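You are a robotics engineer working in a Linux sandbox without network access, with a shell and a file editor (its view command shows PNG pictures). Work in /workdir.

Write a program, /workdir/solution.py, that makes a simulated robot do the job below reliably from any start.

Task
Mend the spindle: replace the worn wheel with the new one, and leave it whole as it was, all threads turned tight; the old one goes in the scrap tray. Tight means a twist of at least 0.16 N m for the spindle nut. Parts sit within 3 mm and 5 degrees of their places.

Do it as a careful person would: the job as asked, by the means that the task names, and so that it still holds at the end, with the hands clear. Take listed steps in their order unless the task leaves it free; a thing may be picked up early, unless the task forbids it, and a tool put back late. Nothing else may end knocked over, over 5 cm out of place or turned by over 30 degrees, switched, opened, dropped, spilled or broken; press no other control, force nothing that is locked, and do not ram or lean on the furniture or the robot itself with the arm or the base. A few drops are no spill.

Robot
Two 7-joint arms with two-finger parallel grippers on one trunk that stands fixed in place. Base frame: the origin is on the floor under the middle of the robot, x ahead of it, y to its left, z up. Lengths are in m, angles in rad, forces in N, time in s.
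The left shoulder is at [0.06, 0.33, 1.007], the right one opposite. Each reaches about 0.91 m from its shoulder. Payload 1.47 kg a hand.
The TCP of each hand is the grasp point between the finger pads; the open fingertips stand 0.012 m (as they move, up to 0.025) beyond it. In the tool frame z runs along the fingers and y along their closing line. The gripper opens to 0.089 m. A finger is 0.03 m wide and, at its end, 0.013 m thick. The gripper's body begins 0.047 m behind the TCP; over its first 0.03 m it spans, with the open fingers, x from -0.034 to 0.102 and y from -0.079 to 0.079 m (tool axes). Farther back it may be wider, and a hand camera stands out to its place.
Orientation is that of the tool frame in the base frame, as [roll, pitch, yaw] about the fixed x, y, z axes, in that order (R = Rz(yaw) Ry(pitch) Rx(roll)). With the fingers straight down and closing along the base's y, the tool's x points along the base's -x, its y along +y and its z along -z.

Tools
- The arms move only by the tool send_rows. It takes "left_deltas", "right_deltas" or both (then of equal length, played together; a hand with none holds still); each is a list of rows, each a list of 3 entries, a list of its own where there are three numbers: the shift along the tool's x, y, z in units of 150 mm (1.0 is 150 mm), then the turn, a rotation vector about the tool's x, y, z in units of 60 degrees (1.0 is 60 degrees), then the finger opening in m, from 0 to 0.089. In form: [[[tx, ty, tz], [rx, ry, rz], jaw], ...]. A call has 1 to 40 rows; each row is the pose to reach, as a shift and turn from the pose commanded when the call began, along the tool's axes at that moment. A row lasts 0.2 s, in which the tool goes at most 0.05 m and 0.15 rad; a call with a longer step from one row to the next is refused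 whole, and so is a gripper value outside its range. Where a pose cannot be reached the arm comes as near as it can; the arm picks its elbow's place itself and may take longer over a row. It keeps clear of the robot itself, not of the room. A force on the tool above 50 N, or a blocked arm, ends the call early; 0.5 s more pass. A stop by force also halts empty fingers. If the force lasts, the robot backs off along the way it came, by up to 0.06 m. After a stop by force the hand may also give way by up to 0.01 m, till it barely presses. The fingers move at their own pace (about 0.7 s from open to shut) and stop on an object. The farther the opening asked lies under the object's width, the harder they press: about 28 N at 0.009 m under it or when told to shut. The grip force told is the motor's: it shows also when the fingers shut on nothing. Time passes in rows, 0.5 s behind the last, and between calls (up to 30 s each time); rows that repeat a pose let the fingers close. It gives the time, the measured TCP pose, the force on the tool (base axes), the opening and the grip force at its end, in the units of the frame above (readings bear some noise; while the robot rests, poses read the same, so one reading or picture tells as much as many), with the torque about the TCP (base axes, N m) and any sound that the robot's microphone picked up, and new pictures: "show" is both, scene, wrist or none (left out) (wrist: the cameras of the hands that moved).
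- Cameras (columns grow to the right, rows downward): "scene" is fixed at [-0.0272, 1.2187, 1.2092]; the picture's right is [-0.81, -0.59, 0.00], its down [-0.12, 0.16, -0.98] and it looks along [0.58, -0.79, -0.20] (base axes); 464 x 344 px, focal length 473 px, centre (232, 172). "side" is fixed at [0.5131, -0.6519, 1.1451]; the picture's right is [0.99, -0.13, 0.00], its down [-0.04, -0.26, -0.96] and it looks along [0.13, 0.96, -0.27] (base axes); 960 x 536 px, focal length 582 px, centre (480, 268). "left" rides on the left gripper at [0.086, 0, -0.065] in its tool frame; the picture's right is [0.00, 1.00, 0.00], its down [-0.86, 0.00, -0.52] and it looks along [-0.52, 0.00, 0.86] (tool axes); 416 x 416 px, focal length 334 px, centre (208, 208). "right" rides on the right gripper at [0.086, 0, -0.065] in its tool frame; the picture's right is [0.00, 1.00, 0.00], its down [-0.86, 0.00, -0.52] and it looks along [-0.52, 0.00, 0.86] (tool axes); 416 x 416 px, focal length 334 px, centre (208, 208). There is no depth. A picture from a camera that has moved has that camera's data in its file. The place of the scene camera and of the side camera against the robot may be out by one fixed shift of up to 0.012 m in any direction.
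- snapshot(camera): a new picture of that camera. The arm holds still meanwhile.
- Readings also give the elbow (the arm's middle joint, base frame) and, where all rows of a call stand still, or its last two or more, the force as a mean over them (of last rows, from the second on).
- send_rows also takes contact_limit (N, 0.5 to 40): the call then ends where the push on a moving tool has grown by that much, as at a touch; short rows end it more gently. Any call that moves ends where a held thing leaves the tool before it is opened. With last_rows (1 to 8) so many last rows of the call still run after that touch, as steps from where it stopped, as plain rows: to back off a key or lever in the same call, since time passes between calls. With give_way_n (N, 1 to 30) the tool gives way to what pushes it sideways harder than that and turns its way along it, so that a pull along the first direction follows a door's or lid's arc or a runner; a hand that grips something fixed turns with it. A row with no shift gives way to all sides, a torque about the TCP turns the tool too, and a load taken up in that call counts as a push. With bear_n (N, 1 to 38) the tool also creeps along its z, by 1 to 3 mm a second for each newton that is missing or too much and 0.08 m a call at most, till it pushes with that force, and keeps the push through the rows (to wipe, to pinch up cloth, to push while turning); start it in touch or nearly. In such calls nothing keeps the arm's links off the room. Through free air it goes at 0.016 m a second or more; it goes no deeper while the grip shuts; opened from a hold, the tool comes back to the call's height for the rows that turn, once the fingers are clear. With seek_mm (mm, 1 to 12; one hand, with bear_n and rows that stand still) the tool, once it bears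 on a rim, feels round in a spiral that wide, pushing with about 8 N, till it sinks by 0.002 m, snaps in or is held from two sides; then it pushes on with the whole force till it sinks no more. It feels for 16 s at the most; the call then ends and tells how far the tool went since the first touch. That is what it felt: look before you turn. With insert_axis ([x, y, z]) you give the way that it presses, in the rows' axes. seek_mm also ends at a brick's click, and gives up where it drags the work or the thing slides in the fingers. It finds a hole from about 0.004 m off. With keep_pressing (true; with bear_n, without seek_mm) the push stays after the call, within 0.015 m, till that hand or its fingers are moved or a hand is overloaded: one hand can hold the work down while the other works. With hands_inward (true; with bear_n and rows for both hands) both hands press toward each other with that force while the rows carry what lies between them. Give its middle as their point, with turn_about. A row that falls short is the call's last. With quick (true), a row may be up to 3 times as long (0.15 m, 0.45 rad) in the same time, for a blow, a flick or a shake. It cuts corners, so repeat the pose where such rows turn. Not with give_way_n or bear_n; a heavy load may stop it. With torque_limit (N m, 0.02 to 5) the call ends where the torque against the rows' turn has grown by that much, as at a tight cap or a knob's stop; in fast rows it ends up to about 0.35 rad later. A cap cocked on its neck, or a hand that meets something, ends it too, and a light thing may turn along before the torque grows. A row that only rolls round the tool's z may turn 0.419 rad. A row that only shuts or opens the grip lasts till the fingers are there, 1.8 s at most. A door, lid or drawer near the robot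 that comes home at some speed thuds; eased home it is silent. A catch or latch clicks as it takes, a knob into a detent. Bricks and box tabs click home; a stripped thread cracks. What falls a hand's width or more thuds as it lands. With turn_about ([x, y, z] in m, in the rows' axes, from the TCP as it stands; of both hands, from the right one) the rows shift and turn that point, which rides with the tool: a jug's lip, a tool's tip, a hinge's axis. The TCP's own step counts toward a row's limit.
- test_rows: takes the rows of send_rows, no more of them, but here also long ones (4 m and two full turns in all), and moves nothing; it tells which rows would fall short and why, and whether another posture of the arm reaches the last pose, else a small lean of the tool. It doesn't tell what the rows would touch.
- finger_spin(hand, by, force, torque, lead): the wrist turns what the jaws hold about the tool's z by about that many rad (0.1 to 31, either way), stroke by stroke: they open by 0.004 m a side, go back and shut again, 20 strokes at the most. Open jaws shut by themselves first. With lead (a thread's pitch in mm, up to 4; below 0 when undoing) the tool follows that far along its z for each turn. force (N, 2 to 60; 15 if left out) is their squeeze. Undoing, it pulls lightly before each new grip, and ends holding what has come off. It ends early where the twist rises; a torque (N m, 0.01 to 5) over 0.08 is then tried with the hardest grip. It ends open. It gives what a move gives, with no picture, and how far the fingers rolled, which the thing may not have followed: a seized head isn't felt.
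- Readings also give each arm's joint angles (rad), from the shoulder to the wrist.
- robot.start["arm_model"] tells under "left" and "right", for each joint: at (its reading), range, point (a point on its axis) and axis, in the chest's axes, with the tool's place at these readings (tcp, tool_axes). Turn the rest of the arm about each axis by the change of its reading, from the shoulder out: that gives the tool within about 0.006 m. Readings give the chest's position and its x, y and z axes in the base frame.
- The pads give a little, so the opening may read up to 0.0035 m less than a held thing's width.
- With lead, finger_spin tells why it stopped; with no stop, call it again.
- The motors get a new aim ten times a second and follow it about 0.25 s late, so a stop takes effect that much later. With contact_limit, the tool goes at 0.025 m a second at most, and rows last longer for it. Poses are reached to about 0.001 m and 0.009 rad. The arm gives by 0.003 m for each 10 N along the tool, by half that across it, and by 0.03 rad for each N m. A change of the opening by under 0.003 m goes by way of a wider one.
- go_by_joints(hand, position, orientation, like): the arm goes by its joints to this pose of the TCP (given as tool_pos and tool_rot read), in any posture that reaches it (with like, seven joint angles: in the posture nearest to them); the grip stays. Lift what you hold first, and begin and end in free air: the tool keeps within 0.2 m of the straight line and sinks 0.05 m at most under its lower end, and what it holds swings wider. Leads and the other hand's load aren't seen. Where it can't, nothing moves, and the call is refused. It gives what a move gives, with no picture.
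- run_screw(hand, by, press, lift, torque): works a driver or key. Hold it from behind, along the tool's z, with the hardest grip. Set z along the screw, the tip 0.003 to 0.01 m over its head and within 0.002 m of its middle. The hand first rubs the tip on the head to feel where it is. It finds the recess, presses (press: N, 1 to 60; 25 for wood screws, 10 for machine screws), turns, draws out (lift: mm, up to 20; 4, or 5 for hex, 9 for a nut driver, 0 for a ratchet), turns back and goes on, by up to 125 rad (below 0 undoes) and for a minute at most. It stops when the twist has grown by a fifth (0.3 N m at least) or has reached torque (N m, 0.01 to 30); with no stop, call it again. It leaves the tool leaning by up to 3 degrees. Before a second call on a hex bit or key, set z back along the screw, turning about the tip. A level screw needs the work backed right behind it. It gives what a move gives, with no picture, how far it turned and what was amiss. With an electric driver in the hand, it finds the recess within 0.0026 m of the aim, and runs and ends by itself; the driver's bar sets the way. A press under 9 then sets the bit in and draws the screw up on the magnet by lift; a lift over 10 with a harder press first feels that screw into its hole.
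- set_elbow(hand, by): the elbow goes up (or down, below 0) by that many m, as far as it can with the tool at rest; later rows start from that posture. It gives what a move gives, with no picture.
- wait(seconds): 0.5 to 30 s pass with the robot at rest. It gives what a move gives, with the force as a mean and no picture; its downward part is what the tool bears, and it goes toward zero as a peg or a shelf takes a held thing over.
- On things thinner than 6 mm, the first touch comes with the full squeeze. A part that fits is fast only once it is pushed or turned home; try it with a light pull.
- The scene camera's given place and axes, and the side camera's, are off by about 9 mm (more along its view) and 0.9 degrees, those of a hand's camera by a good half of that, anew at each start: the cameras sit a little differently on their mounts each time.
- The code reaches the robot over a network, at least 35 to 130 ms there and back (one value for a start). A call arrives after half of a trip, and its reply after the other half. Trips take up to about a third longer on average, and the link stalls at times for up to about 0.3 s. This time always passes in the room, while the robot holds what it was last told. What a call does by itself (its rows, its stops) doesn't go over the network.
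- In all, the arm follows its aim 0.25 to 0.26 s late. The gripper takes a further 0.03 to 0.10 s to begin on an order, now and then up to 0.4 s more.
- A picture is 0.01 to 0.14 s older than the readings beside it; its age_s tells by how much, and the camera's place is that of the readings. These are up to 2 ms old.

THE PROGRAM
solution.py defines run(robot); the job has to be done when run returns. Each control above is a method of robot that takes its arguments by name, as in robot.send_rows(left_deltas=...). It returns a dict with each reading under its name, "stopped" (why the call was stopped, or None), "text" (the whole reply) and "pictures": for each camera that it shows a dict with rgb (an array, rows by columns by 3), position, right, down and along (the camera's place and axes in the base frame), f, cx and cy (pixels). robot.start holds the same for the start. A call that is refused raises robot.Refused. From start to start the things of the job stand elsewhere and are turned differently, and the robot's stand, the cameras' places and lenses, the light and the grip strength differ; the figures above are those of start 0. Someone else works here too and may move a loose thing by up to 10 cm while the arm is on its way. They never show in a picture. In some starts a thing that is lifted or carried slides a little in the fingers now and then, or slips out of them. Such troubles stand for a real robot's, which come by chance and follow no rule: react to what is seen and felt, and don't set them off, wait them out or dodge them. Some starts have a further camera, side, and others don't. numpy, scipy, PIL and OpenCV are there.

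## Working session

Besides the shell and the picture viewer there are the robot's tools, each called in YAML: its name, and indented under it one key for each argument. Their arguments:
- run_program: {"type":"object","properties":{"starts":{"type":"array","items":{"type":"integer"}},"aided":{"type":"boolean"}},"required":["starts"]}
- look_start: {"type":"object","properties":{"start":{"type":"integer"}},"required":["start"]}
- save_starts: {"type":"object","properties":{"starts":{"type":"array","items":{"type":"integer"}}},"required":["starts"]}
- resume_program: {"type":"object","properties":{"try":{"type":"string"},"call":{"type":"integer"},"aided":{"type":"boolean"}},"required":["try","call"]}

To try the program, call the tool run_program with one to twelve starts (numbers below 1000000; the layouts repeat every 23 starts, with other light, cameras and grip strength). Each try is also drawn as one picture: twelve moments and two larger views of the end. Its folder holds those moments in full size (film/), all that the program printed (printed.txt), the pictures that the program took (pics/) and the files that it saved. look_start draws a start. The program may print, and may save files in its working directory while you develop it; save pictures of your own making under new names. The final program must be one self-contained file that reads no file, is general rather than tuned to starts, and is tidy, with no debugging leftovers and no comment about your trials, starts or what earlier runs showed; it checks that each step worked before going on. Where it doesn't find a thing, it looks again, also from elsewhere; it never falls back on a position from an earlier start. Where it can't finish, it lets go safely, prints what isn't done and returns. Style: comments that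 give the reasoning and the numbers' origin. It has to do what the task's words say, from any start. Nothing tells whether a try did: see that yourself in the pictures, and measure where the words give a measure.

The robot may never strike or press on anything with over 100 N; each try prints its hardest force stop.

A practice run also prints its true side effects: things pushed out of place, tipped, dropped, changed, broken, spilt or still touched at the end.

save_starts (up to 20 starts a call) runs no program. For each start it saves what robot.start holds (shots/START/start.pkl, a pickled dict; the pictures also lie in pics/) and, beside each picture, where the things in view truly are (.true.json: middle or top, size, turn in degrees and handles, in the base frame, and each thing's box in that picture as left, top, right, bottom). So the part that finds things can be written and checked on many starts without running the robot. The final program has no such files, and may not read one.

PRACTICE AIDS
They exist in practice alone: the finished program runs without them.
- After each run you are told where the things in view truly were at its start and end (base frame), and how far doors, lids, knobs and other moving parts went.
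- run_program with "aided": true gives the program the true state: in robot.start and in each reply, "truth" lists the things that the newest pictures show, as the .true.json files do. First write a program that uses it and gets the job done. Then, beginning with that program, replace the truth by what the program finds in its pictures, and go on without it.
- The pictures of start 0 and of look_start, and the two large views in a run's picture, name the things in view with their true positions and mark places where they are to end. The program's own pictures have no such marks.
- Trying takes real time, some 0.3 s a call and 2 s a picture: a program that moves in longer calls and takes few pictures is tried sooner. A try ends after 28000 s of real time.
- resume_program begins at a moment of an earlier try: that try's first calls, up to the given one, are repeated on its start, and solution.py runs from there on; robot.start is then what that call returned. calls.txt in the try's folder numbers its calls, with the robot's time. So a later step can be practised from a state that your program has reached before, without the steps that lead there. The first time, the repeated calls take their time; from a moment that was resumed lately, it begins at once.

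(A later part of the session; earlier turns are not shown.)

```bash
cd /workdir && sed -n 860,1300p solution.py
```

```text
MOVED = 0.012           # a thing seen this far from where it was needs a new plan: it is the room kept round the hand

# How far a fit may be expected to take a thing: along x, y and z, then turns about them.
ON_GROUND = (0.02, 0.02, 0.001, 0.02, 0.02, 0.3)
ON_COLUMN = (0.03, 0.03, 0.03, 0.002, 0.002, 0.3)       # while the spindle's own place is still rough
ON_SPINDLE = (0.001, 0.001, 0.01, 0.03, 0.03, 0.03)
TUMBLED = (0.01, 0.01, 0.01, 0.2, 0.2, 0.2)
IN_FINGERS = (0.005, 0.001, 0.005, 0.02, 0.15, 0.15)    # y along the closing line, z along the part's


class Job:
    def __init__(self, robot):
        self.robot = robot
        self.arms = [Arm(robot, hand) for hand in ('left', 'right')]
        self.arm = None             # the one that works
        self.spindle = None
        self.frames = {}            # where each thing that is not in the hand was last seen
        self.fitted = set()         # the parts that were put on the spindle, and did not just fall there
        self.fallen = set()         # the parts that have slipped, and were not taken up since
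        self.threaded = True        # whether the nut may be on its thread
        self.held = None            # the part in the hand,
        self.grip = None            # how it was gripped,
        self.in_hand = None         # its frame in the tool's,
        self.misses = 0             # and how often something went wrong since
        self.lost_at = None         # where the part that is missing was last
        self.failures = []          # tool poses at which something went wrong, and what it costs to go there again
        self.drawn_from = []        # places where the hand had no room round a part
        self.table = None           # map: the bench top
        self.bench = None           # map: where it is bare
        self.clutter = None         # map: the height of things that are no part of the job

    # ------------------------------------------------------------ what is where

    @property
    def level(self):
        return self.spindle[2, 3]

    @property
    def sure(self):
        """Whether the hold is good enough for fine work."""
        return self.grip.firm and self.misses <= MISHAPS

    def seat(self, part):
        return self.spindle @ part.seat

    def centre(self, thing):
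        return at(self.frames[thing], thing.centre)

    def aloft(self, part):
        """Whether it is on the spindle in any way; nothing that lies on the bench has its middle 9 cm up."""
        return self.centre(part)[2] > self.level + 0.09

    def site(self, part):
        """Where a part is: fitted on the spindle, laid in the tray, on the bench clear of all others, or astray."""
        if part in self.fitted:
            return 'spindle'
        if self.aloft(part):
            return 'astray'
        # The tray's floor reaches 0.06 m from its middle.  What fell in is taken up and laid down properly.
        if TRAY in self.frames and np.abs(at(inv(self.frames[TRAY]), self.centre(part))[:2]).max() < 0.05:
            return 'astray' if part in self.fallen else 'tray'
        others = [body for other, frame in self.frames.items() if other is not part and not self.aloft(other)
                  for body in placed(frame, other.bodies)]
        room = distance_from(footprint(others))[footprint(placed(self.frames[part], part.bodies))]
        return 'bench' if room.min(initial=1.0) > 0.008 else 'astray'

    def ground(self, point):
        """The height of what a part that lies at this point rests on."""
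        if footprint(placed(self.spindle, [BASE_PLATE]))[cells(point)]:
            return self.level + BASE_PLATE[:, 2].max()
        if TRAY in self.frames and footprint(placed(self.frames[TRAY], TRAY.bodies))[cells(point)]:
            return self.level + TRAY_FLOOR
        return self.level

    def lies_flat(self, part):
        """Whether it lies the proper way up, within 6 degrees, and no more than 4 mm off the ground."""
        foot = self.frames[part] @ inv(part.rest)
        return tilt(foot) < 0.1 and abs(foot[2, 3] - self.ground(foot[:3, 3])) < 0.004

    def in_tray(self):
        return upright(self.frames[TRAY][:3, 3] + (0, 0, TRAY_FLOOR), 0)

    def bodies(self, but=None):
        """All that is known to stand about, save one thing."""
        found = placed(self.spindle, SPINDLE)
        for thing, frame in self.frames.items():
            if thing is not but:
                found += placed(frame, TRAY_WALLS if thing is TRAY else thing.bodies)
        return found

    def load(self, view):
        """The bodies of what the hand held when this picture was taken."""
        return placed(view.tool @ self.in_hand, self.held.bodies) if self.held else []

    def heights(self, but=None):
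        """A map of how high everything stands, save one thing."""
        heights = self.clutter.copy()
        for body in self.bodies(but):
            heights = np.maximum(heights, footprint([body]) * np.float32(body[:, 2].max()))
        return heights

    # ------------------------------------------------------------ getting about

    def over(self, tools, height=None):
        """These poses lifted to the height of travel; higher where the camera hangs under the fingertips."""
        if height is None:
            height = LOW if HOOD in self.frames and not self.aloft(HOOD) else HIGH
        hang = np.maximum(0, -tools[..., 2, :3] @ CAMERA_CORNER - 0.025)
        tools = tools.copy()
        tools[..., 2, 3] = np.maximum(tools[..., 2, 3], self.level + height + hang)
        return tools

    def check(self):
        """After each move: the part is still in the fingers, and the arm has met nothing."""
        if self.held and (self.arm.says('left the tool') or self.arm.reading('width') < 0.5 * self.grip.width):
            part, self.held, self.lost_at = self.held, None, self.arm.aim[:3, 3]
            self.fallen.add(part)
            raise Trouble(f'the {part.name} slipped out of the fingers')
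        if self.arm.leant:
            raise Trouble('the arm has met something')

    def go(self, goal, **options):
        stopped = self.arm.move(goal, **options)
        self.check()
        if stopped:
            raise Trouble(f"a move was stopped: {self.arm.reply['stopped']}")

    def touch(self, goal):
        """Slowly toward the goal; tells whether something was felt.  3 N is three times the force's noise."""
        touched = self.arm.move(goal, step=0.005, contact_limit=3)
        self.check()
        return touched

    def cross(self, goal):
        for tool in self.arm.bends(goal) + [goal]:
            self.go(tool)

    def travel(self, goal):
        """Straight up, across above everything, straight down."""
        arm = self.arm
        if apart(arm.aim, goal) > 0.01 or angle_between(arm.aim, goal) > 0.1 or goal[2, 3] > arm.aim[2, 3]:
            if np.linalg.norm(self.over(arm.aim) - arm.aim) > 0.001:
                self.go(self.over(arm.aim))
            top = self.over(goal)
            yaws = [wrap(heading(frame) - arm.bearing(frame[:3, 3])) for frame in (arm.aim, top)]
            if abs(yaws[0] - yaws[1]) > 2.6:
                # The short way round would run the last joint into its end.
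                self.cross(pose(arm.aim[:3, 3]) @ hand_down(arm.bearing(arm.aim[:3, 3]), 0.3))
            self.cross(top)
            arm.restore_posture(top)
            self.check()
        if not np.allclose(arm.aim, goal):
            self.go(goal)

    def reach(self, goal):
        """Travel, and make sure of having got there: five times the arm's own error means that it fell short."""
        self.travel(goal)
        if np.linalg.norm((self.arm.aim - goal)[:3, 3]) > 0.005 or angle_between(self.arm.aim, goal) > 0.05:
            raise Trouble('the arm does not reach where it is to go')

    # ------------------------------------------------------------ choosing how to hold a part

    def obstacles(self, part):
        """Maps of the height of all but this part, grown by the room that the hand and the forearm need."""
        heights = self.heights(part)
        return {room: cv2.dilate(heights, disc(room / CELL)) for room in (*ROOMS, *ARM_ROOMS)}

    def usable(self, part, obstacles, tools, costs, hand, reserve=0.003, give=0.0):
        """The numbers of those tool poses that are in reach and keep the hand clear, the best first.

        hand(k) gives the hand's points for pose k, or None to pass over that pose.
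        The arm keeps reserve of its reach; the fingertips may come down early by give.
        """
        arm = self.arm
        slack = np.minimum(arm.slack(tools), arm.slack(self.over(tools, HIGH if part is HOOD else LOW)))
        lean, slant = np.arccos(np.clip(-tools[:, 2, 2], -1, 1)), np.abs(tools[:, 2, 1])
        roll = np.abs(wrap(heading(tools) - heading(self.spindle)))
        # A nearly straight arm moves slowly and coarsely, so 15 mm of slack are preferred.
        costs = costs + lean + slant + 0.4 * roll + 60 * np.maximum(0, 0.015 - slack)
        balls = arm.forearm(tools)
        for room, cost in ARM_ROOMS.items():
            costs[np.any(balls[..., 2] - room < obstacles[room][cells(balls)], 0)] += cost
        for failure, cost in self.failures:
            near = np.linalg.norm((tools - failure)[:, :3, 3], axis=1) < 0.04
            costs[near & (angle_between(tools, failure) < 0.4)] += cost
        # With its closing line over 30 degrees off level, the lower finger has no room under a part.
        possible = (slack > reserve) & (lean < MOST_LEAN) & (slant < 0.5) & np.isfinite(costs)
        for _, room, k in sorted((costs[k] + ROOMS[room], room, k) for k in np.flatnonzero(possible) for room in ROOMS):
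            points = hand(k) if possible[k] else None
            if points is not None:
                # The fingers need no room in height: they come down by touch, just over what the part lies on.
                there = at(tools[k], points)
                if np.all(there[:, 2] > obstacles[room][cells(there)] + np.where(points[:, 2] <= -0.047, room, -give)):
                    possible[k] = False
                    yield k

    def releases(self, part, obstacles, grip, in_hand, target, reserve=0.0, give=0.004):
        """Frames, the handiest first, at which a part held so can be let go at the target.

        Only the hood's seat fixes its turn; any other target may be turned about the upright.
        """
        keyed = part is HOOD and np.allclose(target, self.seat(HOOD))
        if grip.firm or not keyed:
            centre = at(target, part.centre)
            frames = target[None] if keyed else pose(centre) @ SPINS @ pose(-centre) @ target
            points = hand_points(grip.width, SPARE)
            for k in self.usable(part, obstacles, frames @ inv(in_hand), 0.0, lambda k: points, reserve, give):
                yield frames[k]

    def planner(self, part, obstacles, targets):
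        """A function that gives, for a frame of the part, the best grip that also serves at a target, or None.

        With the grip comes the frame, among those that the part has alike, to which it belongs.
        12 mm of the arm's reach are kept for the part's sliding in the fingers.
        """
        @functools.lru_cache(maxsize=None)
        def hand(number):
            grip = part.grips[number]
            for target in targets:
                for _ in self.releases(part, obstacles, grip, inv(grip.tool), target, 0.012, 0.0):
                    return hand_points(grip.width, grip.spare)
            return None

        def plan(frame):
            count = len(part.grips)
            tools = (frame @ part.likes[:, None] @ np.array([grip.tool for grip in part.grips])).reshape(-1, 4, 4)
            costs = np.tile([grip.cost for grip in part.grips], len(part.likes))
            for k in self.usable(part, obstacles, tools, costs, lambda k: hand(k % count)):
                return part.grips[k % count], frame @ part.likes[k // count]
            return None

        return plan

    def plan_grip(self, part, site):
        """A grip that serves at the site, else one with which the part can be laid on the bench as well as may be."""
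        obstacles = self.obstacles(part)
        spots = list(self.free_spots(part))[:3]
        aims = [[spot @ rest for spot in spots] for way in part.rests for rest in way]
        if site != 'bench':
            aims.insert(0, [self.seat(part) if site == 'spindle' else self.in_tray()])
        plans = (self.planner(part, obstacles, targets)(self.frames[part]) for targets in aims)
        return next(filter(None, plans), None)

    def plan_draw(self, part):
        """Two tool poses with one fingertip on a part, which draw it 2 to 6 cm into the open and nearer the arm."""
        corners, centre = at(self.frames[part], part.corners), self.centre(part)
        top = corners[corners[:, 2] > corners[:, 2].max() - 0.002]
        # Pressed on the near half of its top, it takes less reach.
        place = 0.4 * top.mean(0) + 0.6 * top[np.linalg.norm(top - self.arm.shoulder, axis=1).argmin()]
        heights, obstacles = self.heights(part), self.obstacles(part)
        room = distance_from(heights > self.ground(centre) + 0.003) - part.radius
        # The hand needs 0.14 m from what is tall and 0.05 m from what is low; the part is to keep
        # off the bench's edge, and within 0.65 m of the shoulder, where the hand can stand upright.
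        score = (np.minimum(distance_from(heights > self.level + 0.06), 0.14) + np.minimum(room, 0.05)
                 + np.minimum(distance_from(self.table == 0), 0.08)
                 - np.maximum(0, np.linalg.norm(GRID - self.arm.shoulder[:2], axis=2) - 0.65))
        for earlier in self.drawn_from:
            score[np.linalg.norm(GRID - earlier[:2], axis=2) < 0.015] -= 0.1
        shifts = ring(0.01, 0.0)[::2, None] * np.arange(1, 7)[:, None]
        tools = np.vstack([pose(place) @ SPINS @ hand_down(0, lean)
                           @ pose((PAD * (lean > 0), side * (OPEN / 2 + 0.004), -fingertip(OPEN)))
                           for lean in np.radians(np.arange(0, 66, 5)) for side in (-1, 1)])

        def clear(tools):
            return self.usable(part, obstacles, tools, 0.0, lambda k: hand_points(OPEN, 0.0))

        options = []
        # Poses next to each other in the list differ little, so every ninth will do.
        for rank, k in enumerate(itertools.islice(clear(tools), 0, 700, 9)):
            free = np.zeros(shifts.shape[:2], bool)
            free.flat[list(clear(pose(shifts.reshape(-1, 3)) @ tools[k]))] = True
            free &= room[cells(centre + shifts)] > min(0.005, room[cells(centre)])
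            # A way ends at its first step that is not free; a clumsier pose has to gain more.
            for shift in shifts[:, 1:][np.logical_and.accumulate(free, 1)[:, 1:]]:
                options.append((score[cells(centre + shift)] - 0.0002 * rank, tools[k], pose(shift) @ tools[k]))
        if not options:
            raise Trouble(f'there is no clear way for the hand to the {part.name}')
        return max(options, key=lambda option: option[0])[1:]

    # ------------------------------------------------------------ finding the spindle, mapping the bench

    def aimed(self, point, distance, yaw, lean):
        """The tool pointing at a point, leaning toward the shoulder; yaw is counted from the arm's own direction."""
        leaning = upright(point, self.arm.bearing(point)) @ pose(turn=(0, -lean, 0))
        return leaning @ hand_down(yaw) @ pose((0, 0, -distance))

    def take_arm(self, point):
        """The arm nearer to this point is to work; the other waits high and outside its own shoulder."""
        self.arm, idle = sorted(self.arms, key=lambda arm: np.linalg.norm(arm.shoulder - point))
        place = idle.shoulder * (1, 1.3, 1) + (0.3, 0, 0.18)
        idle.move(pose(place - idle.aim[:3, 3]) @ idle.aim)

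    def likely_hoods(self):
        """Places of the hood by the start's pictures; then also by new ones, as both hands look to either side."""
        views = [View(picture) for picture in self.robot.start['pictures'].values()]
        yield from sight_hood(views)
        for yaw in (-0.5, 0.5):
            for arm in self.arms:
                goal = upright(arm.shoulder + (0.45, 0, 0.18), yaw) @ hand_down(0, NADIR + 0.3)
                arm.settle(goal, arm.elbow_up(goal))
                views.append(arm.look())
            yield from sight_hood(views)

    def find_spindle(self):
        """A first, rough frame of the spindle, from one picture of its hood; gives that picture."""
        for point in self.likely_hoods():
            self.take_arm(point)
            # From 0.2 m off the hand is safe even if the point is several cm wrong.
            for yaw in (-1.2, 0.0, 1.2):
                goal = self.aimed(point, 0.2, yaw, 0.45)
                if self.arm.slack(goal) < 0.01:
                    continue
                self.arm.settle(goal, self.arm.elbow_up(goal))
                view = self.arm.look()
                near = np.linalg.norm(GRID - point[:2], axis=2) < 0.2
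                for frame in candidates(view, HOOD, view.colour['yellow'], point[2] - 0.75 * HOOD.height, near):
                    # On the spindle the hood is level, and not pitched as it lies on the bench.
                    frame = upright((*frame[:2, 3], point[2]), heading(frame))
                    share = 0.0
                    for search in (20, 6, 0):
                        frame, share = fit([Sight(view, view.hidden())], HOOD, frame, ON_COLUMN, search)
                    if share > FITS:
                        self.spindle = upright(frame[:3, 3], heading(frame)) @ inv(HOOD.seat)
                        return view
        raise GiveUp('the spindle was not found')

    def facing(self, point, place):
        """The tool's pose that has the camera at a place and looking at a point."""
        along = (point - place) / np.linalg.norm(point - place)
        right = np.cross(along, (point - self.arm.shoulder) * (1, 1, 0))
        right /= np.linalg.norm(right)
        camera = pose(place)
        camera[:3, :3] = np.array([right, np.cross(along, right), along]).T
        return camera @ inv(CAMERA)

    def around(self, point):
        """Poses that show a point from four sides, each as near to 25 degrees off the vertical as the arm reaches."""
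        for yaw in self.arm.bearing(point) + np.radians([90, 180, 270, 0]):
            camera = pose((point[0] + 0.15 * math.cos(yaw), point[1] + 0.15 * math.sin(yaw), self.level + 0.35))
            tools = (self.over(self.facing(point, self.arm.drawn_in(camera, by)[:3, 3]))
                     for by in sorted(0.03 * np.arange(-5, 10), key=abs))
            yield from itertools.islice((tool for tool in tools if self.arm.slack(tool) > 0.02), 1)

    def stations(self):
        """Poses from which the camera looks straight down on the bench from 0.45 m, in pictures that overlap."""
        for y in (0.3, 0.1, -0.1, -0.3):
            tool = self.spindle @ pose((-0.06, y, 0.35)) @ hand_down(0, NADIR)
            if self.arm.slack(tool) > 0.01:
                yield tool

    def rounds(self):
        """Sets of poses that each show the bench anew: the stations, and all round either side of the spindle."""
        return [self.stations()] + [self.around(at(self.spindle, (-0.03, y, 0))) for y in (0.2, -0.2)]

    def sweep(self):
        return self.look_from(itertools.chain(*self.rounds()))

    def survey(self):
        """Measure the spindle and the camera, find the tray and the new wheel, and map all else."""
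        views = [self.find_spindle()]
        hood = at(self.spindle, (0.0, 0.0, 0.17))
        # Views from all round part the camera's level offset from the spindle's place; leaning ones, its height.
        for distance, yaw, lean in ((0.09, -2.3, 0.1), (0.14, -1.1, 0.3), (0.08, 0.0, 0.1), (0.08, 0.0, 0.6),
                                    (0.09, 1.1, 0.1), (0.14, 2.3, 0.3), (0.10, 1.3, 0.5)):
            self.go(self.aimed(hood, distance, yaw, lean))
            views.append(self.arm.look())
        for tool in self.stations():
            self.go(tool)
            views.append(self.arm.look())
        spindle, mount, share = calibrate(views, self.spindle)
        if share < FITS:
            raise Trouble('the spindle does not look as it should')
        self.spindle, self.arm.mount = spindle, mount
        self.frames = {part: self.seat(part) for part in (HOOD, NUT, FLANGE, WORN_WHEEL)}
        self.fitted = set(self.frames)
        for thing in (TRAY, NEW_WHEEL):
            if not any(self.spot(view, thing) for view in itertools.chain(views[::-1], self.sweep())):
                raise Trouble(f'the {thing.name} is nowhere to be seen')
        self.map_clutter(views)
        return True

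    def map_clutter(self, views):
        """Whatever else stands on the bench.  A point is empty if some picture shows the bench through it."""
        bench = np.any([view.plan(view.colour['bench'], self.level) for view in views], 0)
        bench = cv2.morphologyEx(bench.astype(np.uint8), cv2.MORPH_OPEN, disc(2))
        known = grown(footprint(self.bodies() + placed(self.frames[TRAY], TRAY.bodies)), 4)
        # Stains, under 3 cm across, are closed over.
        self.bench = cv2.morphologyEx(bench | known, cv2.MORPH_CLOSE, disc(5)) > 0
        self.table = paint(bench.shape, [np.argwhere(self.bench)[:, ::-1]])
        solid = cv2.erode(self.table, disc(5)) > self.bench
        through = [view.colour['bench'] for view in views]
        self.clutter = np.full(bench.shape, self.level, np.float32)
        for height in (0.015, 0.03, 0.05, 0.075, 0.1, 0.15, 0.2):
            self.clutter[solid] = self.level + height
            points = np.c_[GRID[solid], np.full(solid.sum(), self.level + height)]
            solid[solid] = ~np.any([view.lookup(mask, points) for view, mask in zip(views, through)], 0)

    # ------------------------------------------------------------ finding a thing

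    def sight(self, view, thing, z, doubtful=False):
        """A picture made ready for a thing whose middle is at height z.  What known things explain tells nothing."""
        pieces = list(zip(SPINDLE_COLOURS, placed(self.spindle, SPINDLE)))
        for other, frame in self.frames.items():
            if other not in (thing, TRAY):
                pieces += zip(other.colours, placed(frame, other.bodies))
        blind = view.hidden(self.load(view))
        hidden = blind | view.mask([body for _, body in pieces if body[:, 2].max() > z], 3)
        explained = blind | doubtful
        for colour in {colour for colour, _ in pieces}:
            explained |= view.colour[colour] & view.mask([body for other, body in pieces if other == colour], 3)
        # Colours run into each other over some 2 px, and black may glint grey.
        possible = dict(view.colour, black=view.colour['black'] | view.colour['grey'])
        evidence = np.int8([1 * (view.colour[colour] & ~explained) - (~hidden & ~grown(possible[colour], 2))
                            for colour in thing.colours])
        evidence[:, [0, -1]] = evidence[:, :, [0, -1]] = 0
        return Sight(view, hidden, evidence)

    def cluttered(self, view):
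        """Where a picture shows things that are no part of the job, or what lies beyond the bench."""
        pixels = np.stack(np.meshgrid(*map(np.arange, view.shape[::-1])), -1)
        masks = [self.clutter[cells(view.cast(pixels, z))] > z
                 for z in self.level + np.array([0.001, 0.01, 0.025, 0.045, 0.07])]
        return np.any(masks, 0) | (self.table[cells(view.cast(pixels, self.level))] == 0)

    def recognise(self, sights, thing, starts, spread):
        """Note the thing's frame if it fits from one of these starts, both by its edges and by its colours."""
        results = [fit(sights, thing, start, spread) for start in starts]
        results = [(frame, share) for frame, share in results if share > FITS and looks_right(sights, thing, frame)]
        if results:
            frame = max(results, key=lambda result: result[1])[0]
            # Of two like faces the upper one is called its top.
            self.frames[thing] = max(frame @ thing.likes[::len(SPINS)], key=lambda like: like[2, 2])
        return bool(results)

    def spot(self, view, thing):
        """Find a thing that lies flat on the bench or in the tray in this picture."""
        sight = self.sight(view, thing, self.level + 0.009)
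        # Printed pictures and things on the floor have no bench next to them.
        beside = view.colour['bench'] | view.colour['red'] | view.mask(placed(self.spindle, [BASE_PLATE]), 2)
        window = (2 * round(thing.radius / CELL) + 9,) * 2
        allowed = cv2.blur(view.plan(beside, self.level).astype(np.float32), window) > 0.25
```

```bash
cd /workdir && sed -n 1300,1780p solution.py
```

```text
        allowed = cv2.blur(view.plan(beside, self.level).astype(np.float32), window) > 0.25
        # What lies over 0.55 m from the spindle is taken to belong to other work.
        allowed &= np.linalg.norm(GRID - self.spindle[:2, 3], axis=2) < 0.55
        for frame in candidates(view, thing, np.where(sight.hidden, 0.5, sight.evidence[0] > 0), self.level, allowed):
            if thing is not TRAY:
                frame = raised(frame, self.ground(frame[:3, 3]) - self.level)
            # Upside down the nut has the same outline, so the other ways to lie compete.
            if self.recognise([sight], thing, [frame @ inv(thing.rest) @ way[0] for way in thing.rests], ON_GROUND):
                return True
        return False

    def on_spindle(self, part):
        """Look whether the part is on the spindle, at its seat or a little over it."""
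        self.travel(self.over(self.spindle @ hand_down(0, 0.1)))
        frames = [raised(self.seat(part), by) for by in (0.0, NUT_LOOSE)]
        sight = self.sight(self.arm.look(), part, at(frames[0], part.centre)[2])
        return self.recognise([sight], part, frames, ON_SPINDLE)

    def look_from(self, tools):
        """Pictures from these poses, taken as they are asked for."""
        for tool in tools:
            self.travel(tool)
            yield self.arm.look()

    def guesses(self, views, part):
        sights = [self.sight(view, part, self.level + 0.009, self.cluttered(view)) for view in views]
        return tumbled_candidates(sights, part, self.level)

    def inspect(self, part, point):
        """Look at a place from all sides for a part that may lie any way up; again, if it shows 0.1 m off it."""
        for _ in range(2):
            self.frames.pop(part, None)
            views = list(self.look_from(self.around(np.r_[point[:2], self.level])))
            guesses = self.guesses(views, part)
            z = max([self.level + 0.009] + [at(guess, part.centre)[2] for guess in guesses[:1]])
            if not self.recognise([self.sight(view, part, z) for view in views], part, guesses, TUMBLED):
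                return False
            if np.linalg.norm((self.centre(part) - point)[:2]) < 0.1:
                break
            point = self.centre(part)
        return True

    def likely_places(self, part):
        """Where the missing part was last, then wherever something like it shows on the bench."""
        yield self.lost_at
        places = []
        for tools in self.rounds():
            for guess in self.guesses(self.look_from(tools), part):
                place = at(guess, part.centre)
                if all(np.linalg.norm(place - other) > 0.05 for other in places):
                    places.append(place)
                    yield place

    def search(self, thing):
        """Look, twice over, for a thing that is not where it was thought to be.

        What slipped within 6 cm of the shaft may sit on it again; what has left the bench is out of reach.
        """
        if thing in self.frames:
            self.lost_at = self.centre(thing)
        self.frames.pop(thing, None)
        self.fitted.discard(thing)
        for _ in range(2):
            if thing is TRAY:
                found = any(self.spot(view, TRAY) for view in self.sweep())
            else:
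                found = (np.linalg.norm((self.lost_at - self.spindle[:3, 3])[:2]) < 0.06 and self.on_spindle(thing)
                         or any(self.inspect(thing, place) for place in self.likely_places(thing)))
            if found:
                return
        raise GiveUp(f'the {thing.name} is nowhere to be seen')

    def look_at(self, thing):
        """Find a thing again from where the hand is, or else search it; tells whether it was in sight."""
        view = self.arm.look()
        if (thing is TRAY or self.lies_flat(thing)) and self.spot(view, thing):
            return True
        if self.recognise([self.sight(view, thing, self.centre(thing)[2])], thing, [self.frames[thing]], ON_GROUND):
            return True
        self.search(thing)
        return False

    # ------------------------------------------------------------ taking up

    def take_hold(self, part, grip, frame):
        self.held, self.grip, self.in_hand, self.misses = part, grip, inv(self.arm.aim) @ frame, 0
        del self.frames[part]
        self.fitted.discard(part)
        self.fallen.discard(part)

    def close_on(self, part, grip, frame):
        """Down by touch and shut.  A touch in the last 3 mm is the ground, which does no harm."""
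        tool = frame @ grip.tool
        if self.touch(tool) and self.arm.aim[2, 3] > tool[2, 3] + 0.003:
            raise Trouble(f'the fingers met something over the {part.name}')
        self.arm.move(jaw=0.0)
        # The pads may read up to 3.5 mm under the part's width.
        if abs(self.arm.reading('width') - grip.width + 0.001) > 0.004:
            self.arm.move(jaw=grip.width + SPARE)
            raise Trouble(f'the fingers did not shut across the {part.name}')
        self.take_hold(part, grip, frame)

    def spin_nut(self, turns, torque):
        """The hand drifts as it spins, so it is set anew for each call; 5 mm over the seat suits the whole thread."""
        grip = NUT.grips[0]
        tool = raised(self.seat(NUT), 0.005) @ grip.tool
        self.arm.settle(raised(tool, 0.04))
        self.go(tool, jaw=grip.width + SPARE)
        self.arm.spin(turns, torque)
        reply = self.arm.reply['text']
        self.threaded = 'come off' not in reply
        if not self.threaded:
            self.arm.jaw = 0.0
            self.take_hold(NUT, grip, self.arm.aim @ inv(grip.tool))
        self.go(raised(self.arm.aim, 0.04), step=0.01)
        self.arm.unwind()
        self.check()
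        return reply

    def unscrew(self):
        """The nut is some six turns on, and gives way well under 0.6 N m.

        If it has not come off after ten turns, it may have been loose all along.
        """
        for _ in range(5):
            self.spin_nut(-2, 0.6)
            if self.held:
                return
        self.threaded = False
        self.search(NUT)

    def draw_out(self, part, start, end):
        """Where the hand has no room round a part, a fingertip pressed on it with 4 N slides it along."""
        self.go(raised(start, 0.015))
        if not self.touch(raised(start, -0.012)):
            raise Trouble(f'the fingertip missed the {part.name}')
        self.drawn_from.append(self.centre(part))
        shift = end @ inv(start)
        self.arm.move(shift @ self.arm.aim, step=0.004, bear_n=4, insert_axis=(-self.arm.aim[2, :3]).tolist())
        self.frames[part] = shift @ self.frames[part]
        self.go(raised(self.arm.aim, 0.05))
        self.look_at(part)

    def lift(self, part):
        """A pull of 25 N is more than the hood's catch needs; what holds beyond it is let go again."""
        stuck = self.arm.move(raised(self.arm.aim, 0.05), step=0.005, contact_limit=25)
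        self.check()
        if stuck:
            self.threaded |= part is NUT and self.arm.aim[2, 3] > self.level + 0.1
            self.let_go(self.arm.aim @ self.in_hand)
            raise Trouble(f'the {part.name} is stuck')

    def take_up(self, part, site):
        """Someone may have moved a loose part, so look again from 7 cm over it, and start anew if they have."""
        before, plan = self.frames[part], self.plan_grip(part, site)
        if plan is None:
            ends = self.plan_draw(part)
            self.arm.jaw = OPEN
            self.reach(raised(ends[0], 0.07))
            if self.look_at(part) and apart(before, self.frames[part]) < MOVED:
                self.draw_out(part, *(pose((self.frames[part] - before)[:3, 3]) @ end for end in ends))
            return
        grip, frame = plan
        self.arm.jaw = min(OPEN, grip.width + grip.spare)
        if part in self.fitted or self.aloft(part):
            self.reach(raised(frame @ grip.tool, 0.03))
            if part is NUT and self.threaded:
                self.unscrew()
                return
        else:
            self.reach(raised(frame @ grip.tool, 0.07))
            if not self.look_at(part):
                self.failures.append((frame @ grip.tool, AGAIN))
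                return
            planned, likes = frame, self.frames[part] @ part.likes
            frame = likes[angle_between(likes, planned).argmin()]
            if apart(frame, planned) > MOVED or angle_between(frame, planned) > 0.2:
                return
        self.go(raised(frame @ grip.tool, 0.025))
        self.close_on(part, grip, frame)
        self.lift(part)

    # ------------------------------------------------------------ putting down

    def measure_hold(self, view):
        """Find where the held part lies in the fingers now; tells whether it could be made out.

        As it slides it swings about their closing line and spins about its own z, which shows on the hood alone.
        """
        grasp = np.clip(at(self.in_hand, self.held.centre), (-PAD, 0, 0), (PAD, 0, fingertip(self.grip.width)))
        slant = math.atan2(self.in_hand[0, 2], self.in_hand[2, 2])
        sights, results = [Sight(view, view.hidden())], []
        spins = (0.0, -0.3, 0.3, -0.6, 0.6) if self.held is HOOD else (0.0,)
        # A fit takes in some 0.15 rad either way.  Large swings are only tried where no small one fits well.
        for swings in ((0.0, -0.2, 0.2), (-0.5, 0.5, -0.8, 0.8, -1.1, 1.1, -1.4, 1.4)):
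            for swing, spin in itertools.product(swings, spins):
                start = view.tool @ pose(grasp, (0, swing, 0)) @ pose(-grasp) @ self.in_hand @ upright((0, 0, 0), spin)
                axes = view.tool @ pose(turn=(0, slant + swing, 0))
                results.append(fit(sights, self.held, start, IN_FINGERS, 18, axes))
            frame, share = max(results, key=lambda result: result[1])
            if share > 0.8:
                break
        if share > FITS:
            self.in_hand = inv(view.tool) @ frame
        return share > FITS

    def present(self, frame, height):
        """Carry the held part to this height over a frame.  Gives a picture from there and whether it shows the part.

        The room kept round the hand allows for a slide of 6 mm and 5 degrees; a greater one needs a new plan.
        """
        before = self.in_hand
        self.reach(raised(frame @ inv(before), height))
        view = self.arm.look()
        self.check()
        seen = self.measure_hold(view)
        turn = math.degrees(angle_between(self.in_hand, before))
        if turn > 30:
            # It has rolled onto the corners of the pads.
            self.grip = self.grip._replace(firm=False)
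        if turn > 5 or np.linalg.norm((self.in_hand - before)[:3, 3]) > 0.006:
            if self.misses < 2 * MISHAPS:
                raise Trouble(f'the {self.held.name} has slid in the fingers')
            # Pictures that go on disagreeing are not to be trusted; it is set down by touch as planned.
            self.in_hand, seen = before, False
        return view, seen

    def free_spots(self, part):
        """Places on bare bench, best first: roomy, beside the spindle, and well within reach."""
        free = self.bench & (self.heights(part) <= self.level + 1e-4)
        free &= ~footprint(placed(self.frames[TRAY], TRAY.bodies))
        room = distance_from(~free) - part.radius
        stretch = np.linalg.norm(GRID - self.arm.shoulder[:2], axis=2)
        inland = distance_from(self.table == 0)
        # An open finger needs 15 mm beside a part and is at ease with 50; within 0.63 m the hand can stand upright.
        score = (np.minimum(room, 0.05) + 0.5 * np.minimum(inland, 0.13) - np.maximum(0, stretch - 0.63)
                 - 0.15 * np.linalg.norm(GRID - self.spindle[:2, 3], axis=2) - 10 * (room < 0.015))
        for _ in range(8):
            cell = np.unravel_index(score.argmax(), score.shape)
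            if score[cell] > -1:
                yield upright((*GRID[cell], self.level), heading(self.spindle))
            score[np.linalg.norm(GRID - GRID[cell], axis=2) < 0.05] = -10

    def is_bare(self, view, part, frame):
        """Whether a spot, with 2 cm round it, still shows bare bench, but for 4 square cm of stains and shadow."""
        under = grown(footprint(placed(frame, part.bodies)), 7)
        shown = view.plan(~view.hidden(self.load(view) + placed(self.spindle, SPINDLE)), self.level)
        return np.sum(under & shown & ~view.plan(view.colour['bench'], self.level)) * CELL ** 2 < 0.0004

    def release_at(self, target):
        for frame in self.releases(self.held, self.obstacles(self.held), self.grip, self.in_hand, target):
            return frame
        raise BadGrip(f'the grip on the {self.held.name} does not serve where it is to go')

    def let_go(self, frame):
        part, self.held = self.held, None
        self.frames[part] = frame
        self.go(self.arm.aim, jaw=self.grip.width + SPARE)
        self.go(raised(self.arm.aim, 0.06), step=0.015)

    def lower(self, target, settled):
        """Set the held part down by touch at the target, from which it tips into the frame settled.

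        Its height is known to 7 mm if it is well held and seen, else to the 25 mm that it can hang in the pads.
        """
        part = self.held
        _, seen = self.present(target, 0.035)
        doubt = 0.007 if seen and self.sure else 0.025
        tool = target @ inv(self.in_hand)
        self.go(raised(tool, doubt + 0.005))
        if not self.touch(raised(tool, -doubt - 0.005)) or self.arm.aim[2, 3] > tool[2, 3] + doubt:
            raise Trouble(f'the {part.name} did not come down where it should')
        self.let_go(settled)
        self.look_at(part)

    def bench_frames(self, part):
        """Frames, best first, at which the held part can be let go on the bench, each with the one it tips into.

        It is to lie the proper way up; else in a way and turn from which the next grip rights it further;
        else as it is held.
        """
        obstacles, spots = self.obstacles(part), list(self.free_spots(part))
        for k, way in enumerate(part.rests + [[part.lying(hand_down(0) @ self.in_hand)]]):
            odd = 0 < k < len(part.rests)
            onward = self.planner(part, obstacles, [spot @ rest for spot in spots[:3] for rest in part.rests[k - 1]])
            for rest, spot in itertools.product(way, spots):
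                pairs = ((frame, frame @ inv(rest) @ way[0])
                         for frame in self.releases(part, obstacles, self.grip, self.in_hand, spot @ rest))
                # It may settle some 6 degrees turned.
                pairs = (pair for pair in pairs if not odd or all(
                    onward(spot @ upright((0, 0, 0), turn) @ inv(spot) @ pair[1]) for turn in (-0.1, 0.1)))
                yield from itertools.islice(pairs, 1)

    def put_on_bench(self):
        part = self.held
        for frame, settled in itertools.islice(self.bench_frames(part), 10):
            view, seen = self.present(frame, 0.17)
            if not seen or self.is_bare(view, part, frame):
                return self.lower(frame, settled)
        raise Trouble(f'there is no free spot for the {part.name}')

    def put_in_tray(self):
        before = self.frames[TRAY]
        self.present(self.release_at(self.in_tray()), 0.13)
        if self.look_at(TRAY) and apart(before, self.frames[TRAY]) < MOVED:
            frame = self.release_at(self.in_tray())
            self.lower(frame, frame)

    # ------------------------------------------------------------ putting together

    def gap(self, seat):
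        """How far the held part is over its seat."""
        return (self.arm.felt() @ self.in_hand)[2, 3] - seat[2, 3]

    def offer(self, seat, clear):
        """Measure the held part over its seat and lower it, by touch from the height clear, where it may first meet."""
        _, seen = self.present(seat, clear + 0.02)
        if not seen:
            raise BadGrip(f'the {self.held.name} cannot be made out in the fingers')
        tool = seat @ inv(self.in_hand)
        self.go(raised(tool, clear + 0.005))
        self.touch(raised(tool, -0.004))

    def leave_fitted(self, seat):
        """Let go, and see that the part sits as the task asks: within 3 mm and 5 degrees."""
        part = self.held
        self.let_go(seat)
        if not self.on_spindle(part):
            return self.search(part)
        if np.linalg.norm((self.frames[part] - seat)[:3, 3]) < 0.003 and tilt(self.frames[part]) < math.radians(5):
            self.frames[part] = seat
            self.fitted.add(part)

    def put_on_shaft(self):
        part = self.held
        seat = self.release_at(raised(self.seat(part), NUT_LOOSE if part is NUT else 0.0))
        self.offer(seat, self.level + SHAFT_TIP - seat[2, 3])
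        # It may stand on the shaft's tip or on the shoulder under the thread; feeling round finds the way on.
        # The gap is known to some 2 mm, and either of those is more than 4 mm over the seat.
        for _ in range(2):
            if self.gap(seat) > 0.0025:
                self.arm.bear(6, seek_mm=4)
                self.check()
        if self.gap(seat) > 0.004:
            raise Trouble(f'the {part.name} does not go down the shaft')
        self.leave_fitted(seat)

    def put_on_column(self):
        """The hood's pins, 9 mm long, snap into the column.  A spiral over 3 mm could slide them off its top."""
        seat = self.release_at(self.seat(HOOD))
        self.offer(seat, 0.010)
        snapped = self.arm.says('snap')
        if self.gap(seat) > 0.005:
            self.arm.bear(12, seek_mm=3)
            snapped = self.arm.says('snap')
        for force in (12, 20):
            if not snapped and self.gap(seat) < 0.005:
                self.arm.bear(force)
                snapped = self.arm.says('snap')
        self.check()
        if not snapped:
            raise Trouble('the dust hood does not snap into the column')
        self.leave_fitted(seat)

    def tighten(self):
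        """Turn the nut till the twist rises, at most twice its six turns, and see that it is down on the flange."""
        self.bring(NUT, 'spindle')
        tight = any('rose to the torque' in self.spin_nut(2, TIGHT) for _ in range(6))
        if tight and self.on_spindle(NUT) and abs((self.frames[NUT] - self.seat(NUT))[2, 3]) < 0.003:
            return True
        self.search(NUT)
        self.threaded = self.aloft(NUT)
        raise Trouble('the spindle nut is not down tight')

    # ------------------------------------------------------------ the steps

    def persist(self, attempt, failure, tries=TRIES):
        """Repeat an attempt till it tells that it has worked; after a trouble the hand first gets clear."""
        for _ in range(tries):
            try:
                if attempt():
                    return
            except Trouble as trouble:
                print(f'Trying again: {trouble}.')
                self.failures.append((self.arm.aim, math.inf if self.arm.leant else AGAIN))
                self.misses += 1
                self.arm.move(self.over(self.arm.aim), step=0.015)
                if not self.held:
                    self.arm.move(jaw=OPEN)
                self.arm.settle(self.arm.aim)
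        raise GiveUp(failure)

    def put(self, site):
        """Put the held part at a site, or on the bench if the grip does not serve there."""
        try:
            if site == 'spindle' and not self.sure:
                raise BadGrip(f'the hold on the {self.held.name} is not good enough to fit it')
            if site == 'tray':
                return self.put_in_tray()
            if site == 'spindle':
                return self.put_on_column() if self.held is HOOD else self.put_on_shaft()
        except BadGrip as trouble:
            print(f'Setting it down for a new grip: {trouble}.')
        return self.put_on_bench()

    def bring(self, part, site):
        """Take a part to the bench, the tray or the spindle, from wherever it is or gets to."""
        def attempt():
            if TRAY not in self.frames:
                self.search(TRAY)
            if not self.held and part not in self.frames:
                self.search(part)
            if not self.held and self.site(part) != site:
                self.take_up(part, site)
            if self.held:
                self.put(site)
            return not self.held and self.site(part) == site

        self.persist(attempt, f'the {part.name} could not be brought to the {site}')

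    def scrap(self):
        """If the worn wheel gets lost on its way the spindle can still be mended; the last step looks for it again."""
        try:
            self.bring(WORN_WHEEL, 'tray')
        except GiveUp:
            if self.held or WORN_WHEEL in self.frames and self.aloft(WORN_WHEEL):
                raise

    def check_tray(self):
        """The worn wheel lies loose, so it may have been moved since."""
        if TRAY in self.frames and WORN_WHEEL in self.frames:
            tray = self.centre(TRAY)
            self.travel(self.over(upright(tray, self.arm.bearing(tray)) @ hand_down(0, NADIR)))
            self.look_at(TRAY)
            self.look_at(WORN_WHEEL)
        self.bring(WORN_WHEEL, 'tray')
        return True

    def steps(self):
        """The steps of the job in their order, each with its name."""
        def retried(attempt, failure, tries=3):
            return functools.partial(self.persist, attempt, failure, tries)

        yield 'find the spindle, the new wheel and the tray', retried(self.survey, 'the bench could not be made out')
        for part in (HOOD, NUT, FLANGE):
            yield f'take off the {part.name}', functools.partial(self.bring, part, 'bench')
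        yield 'take off the worn wheel', self.scrap
        for part in (NEW_WHEEL, FLANGE, NUT):
            yield f'put on the {part.name}', functools.partial(self.bring, part, 'spindle')
        yield 'tighten the spindle nut', retried(self.tighten, 'the spindle nut does not get tight', 4)
        yield 'put on the dust hood', functools.partial(self.bring, HOOD, 'spindle')
        yield 'leave the worn wheel in the tray', retried(self.check_tray, 'the tray could not be looked into')

    def withdraw(self):
        """Set down what is still held, and take the hand up and back from the work."""
        def set_down():
            if self.held:
                self.put_on_bench()
            return True

        if self.spindle is not None:
            self.persist(set_down, 'what the hand holds could not be set down')
            self.arm.move(self.over(self.arm.aim))
            self.arm.move(self.spindle @ pose((-0.15, 0, 0.36)) @ hand_down(0, NADIR))


def run(robot):
    job = Job(robot)
    steps = list(job.steps())
    # Whatever stops the work, the hand still has to be emptied and got clear.
    for number, (_, step) in enumerate(steps):
        try:
            step()
        except Exception as reason:
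            print(f'Stopped: {reason}.')
            print('Not done: ' + '; '.join(name for name, _ in steps[number:]) + '.')
            break
    try:
        job.withdraw()
    except (GiveUp, robot.Refused) as reason:
        print(f'The hand is not clear: {reason}.')
```

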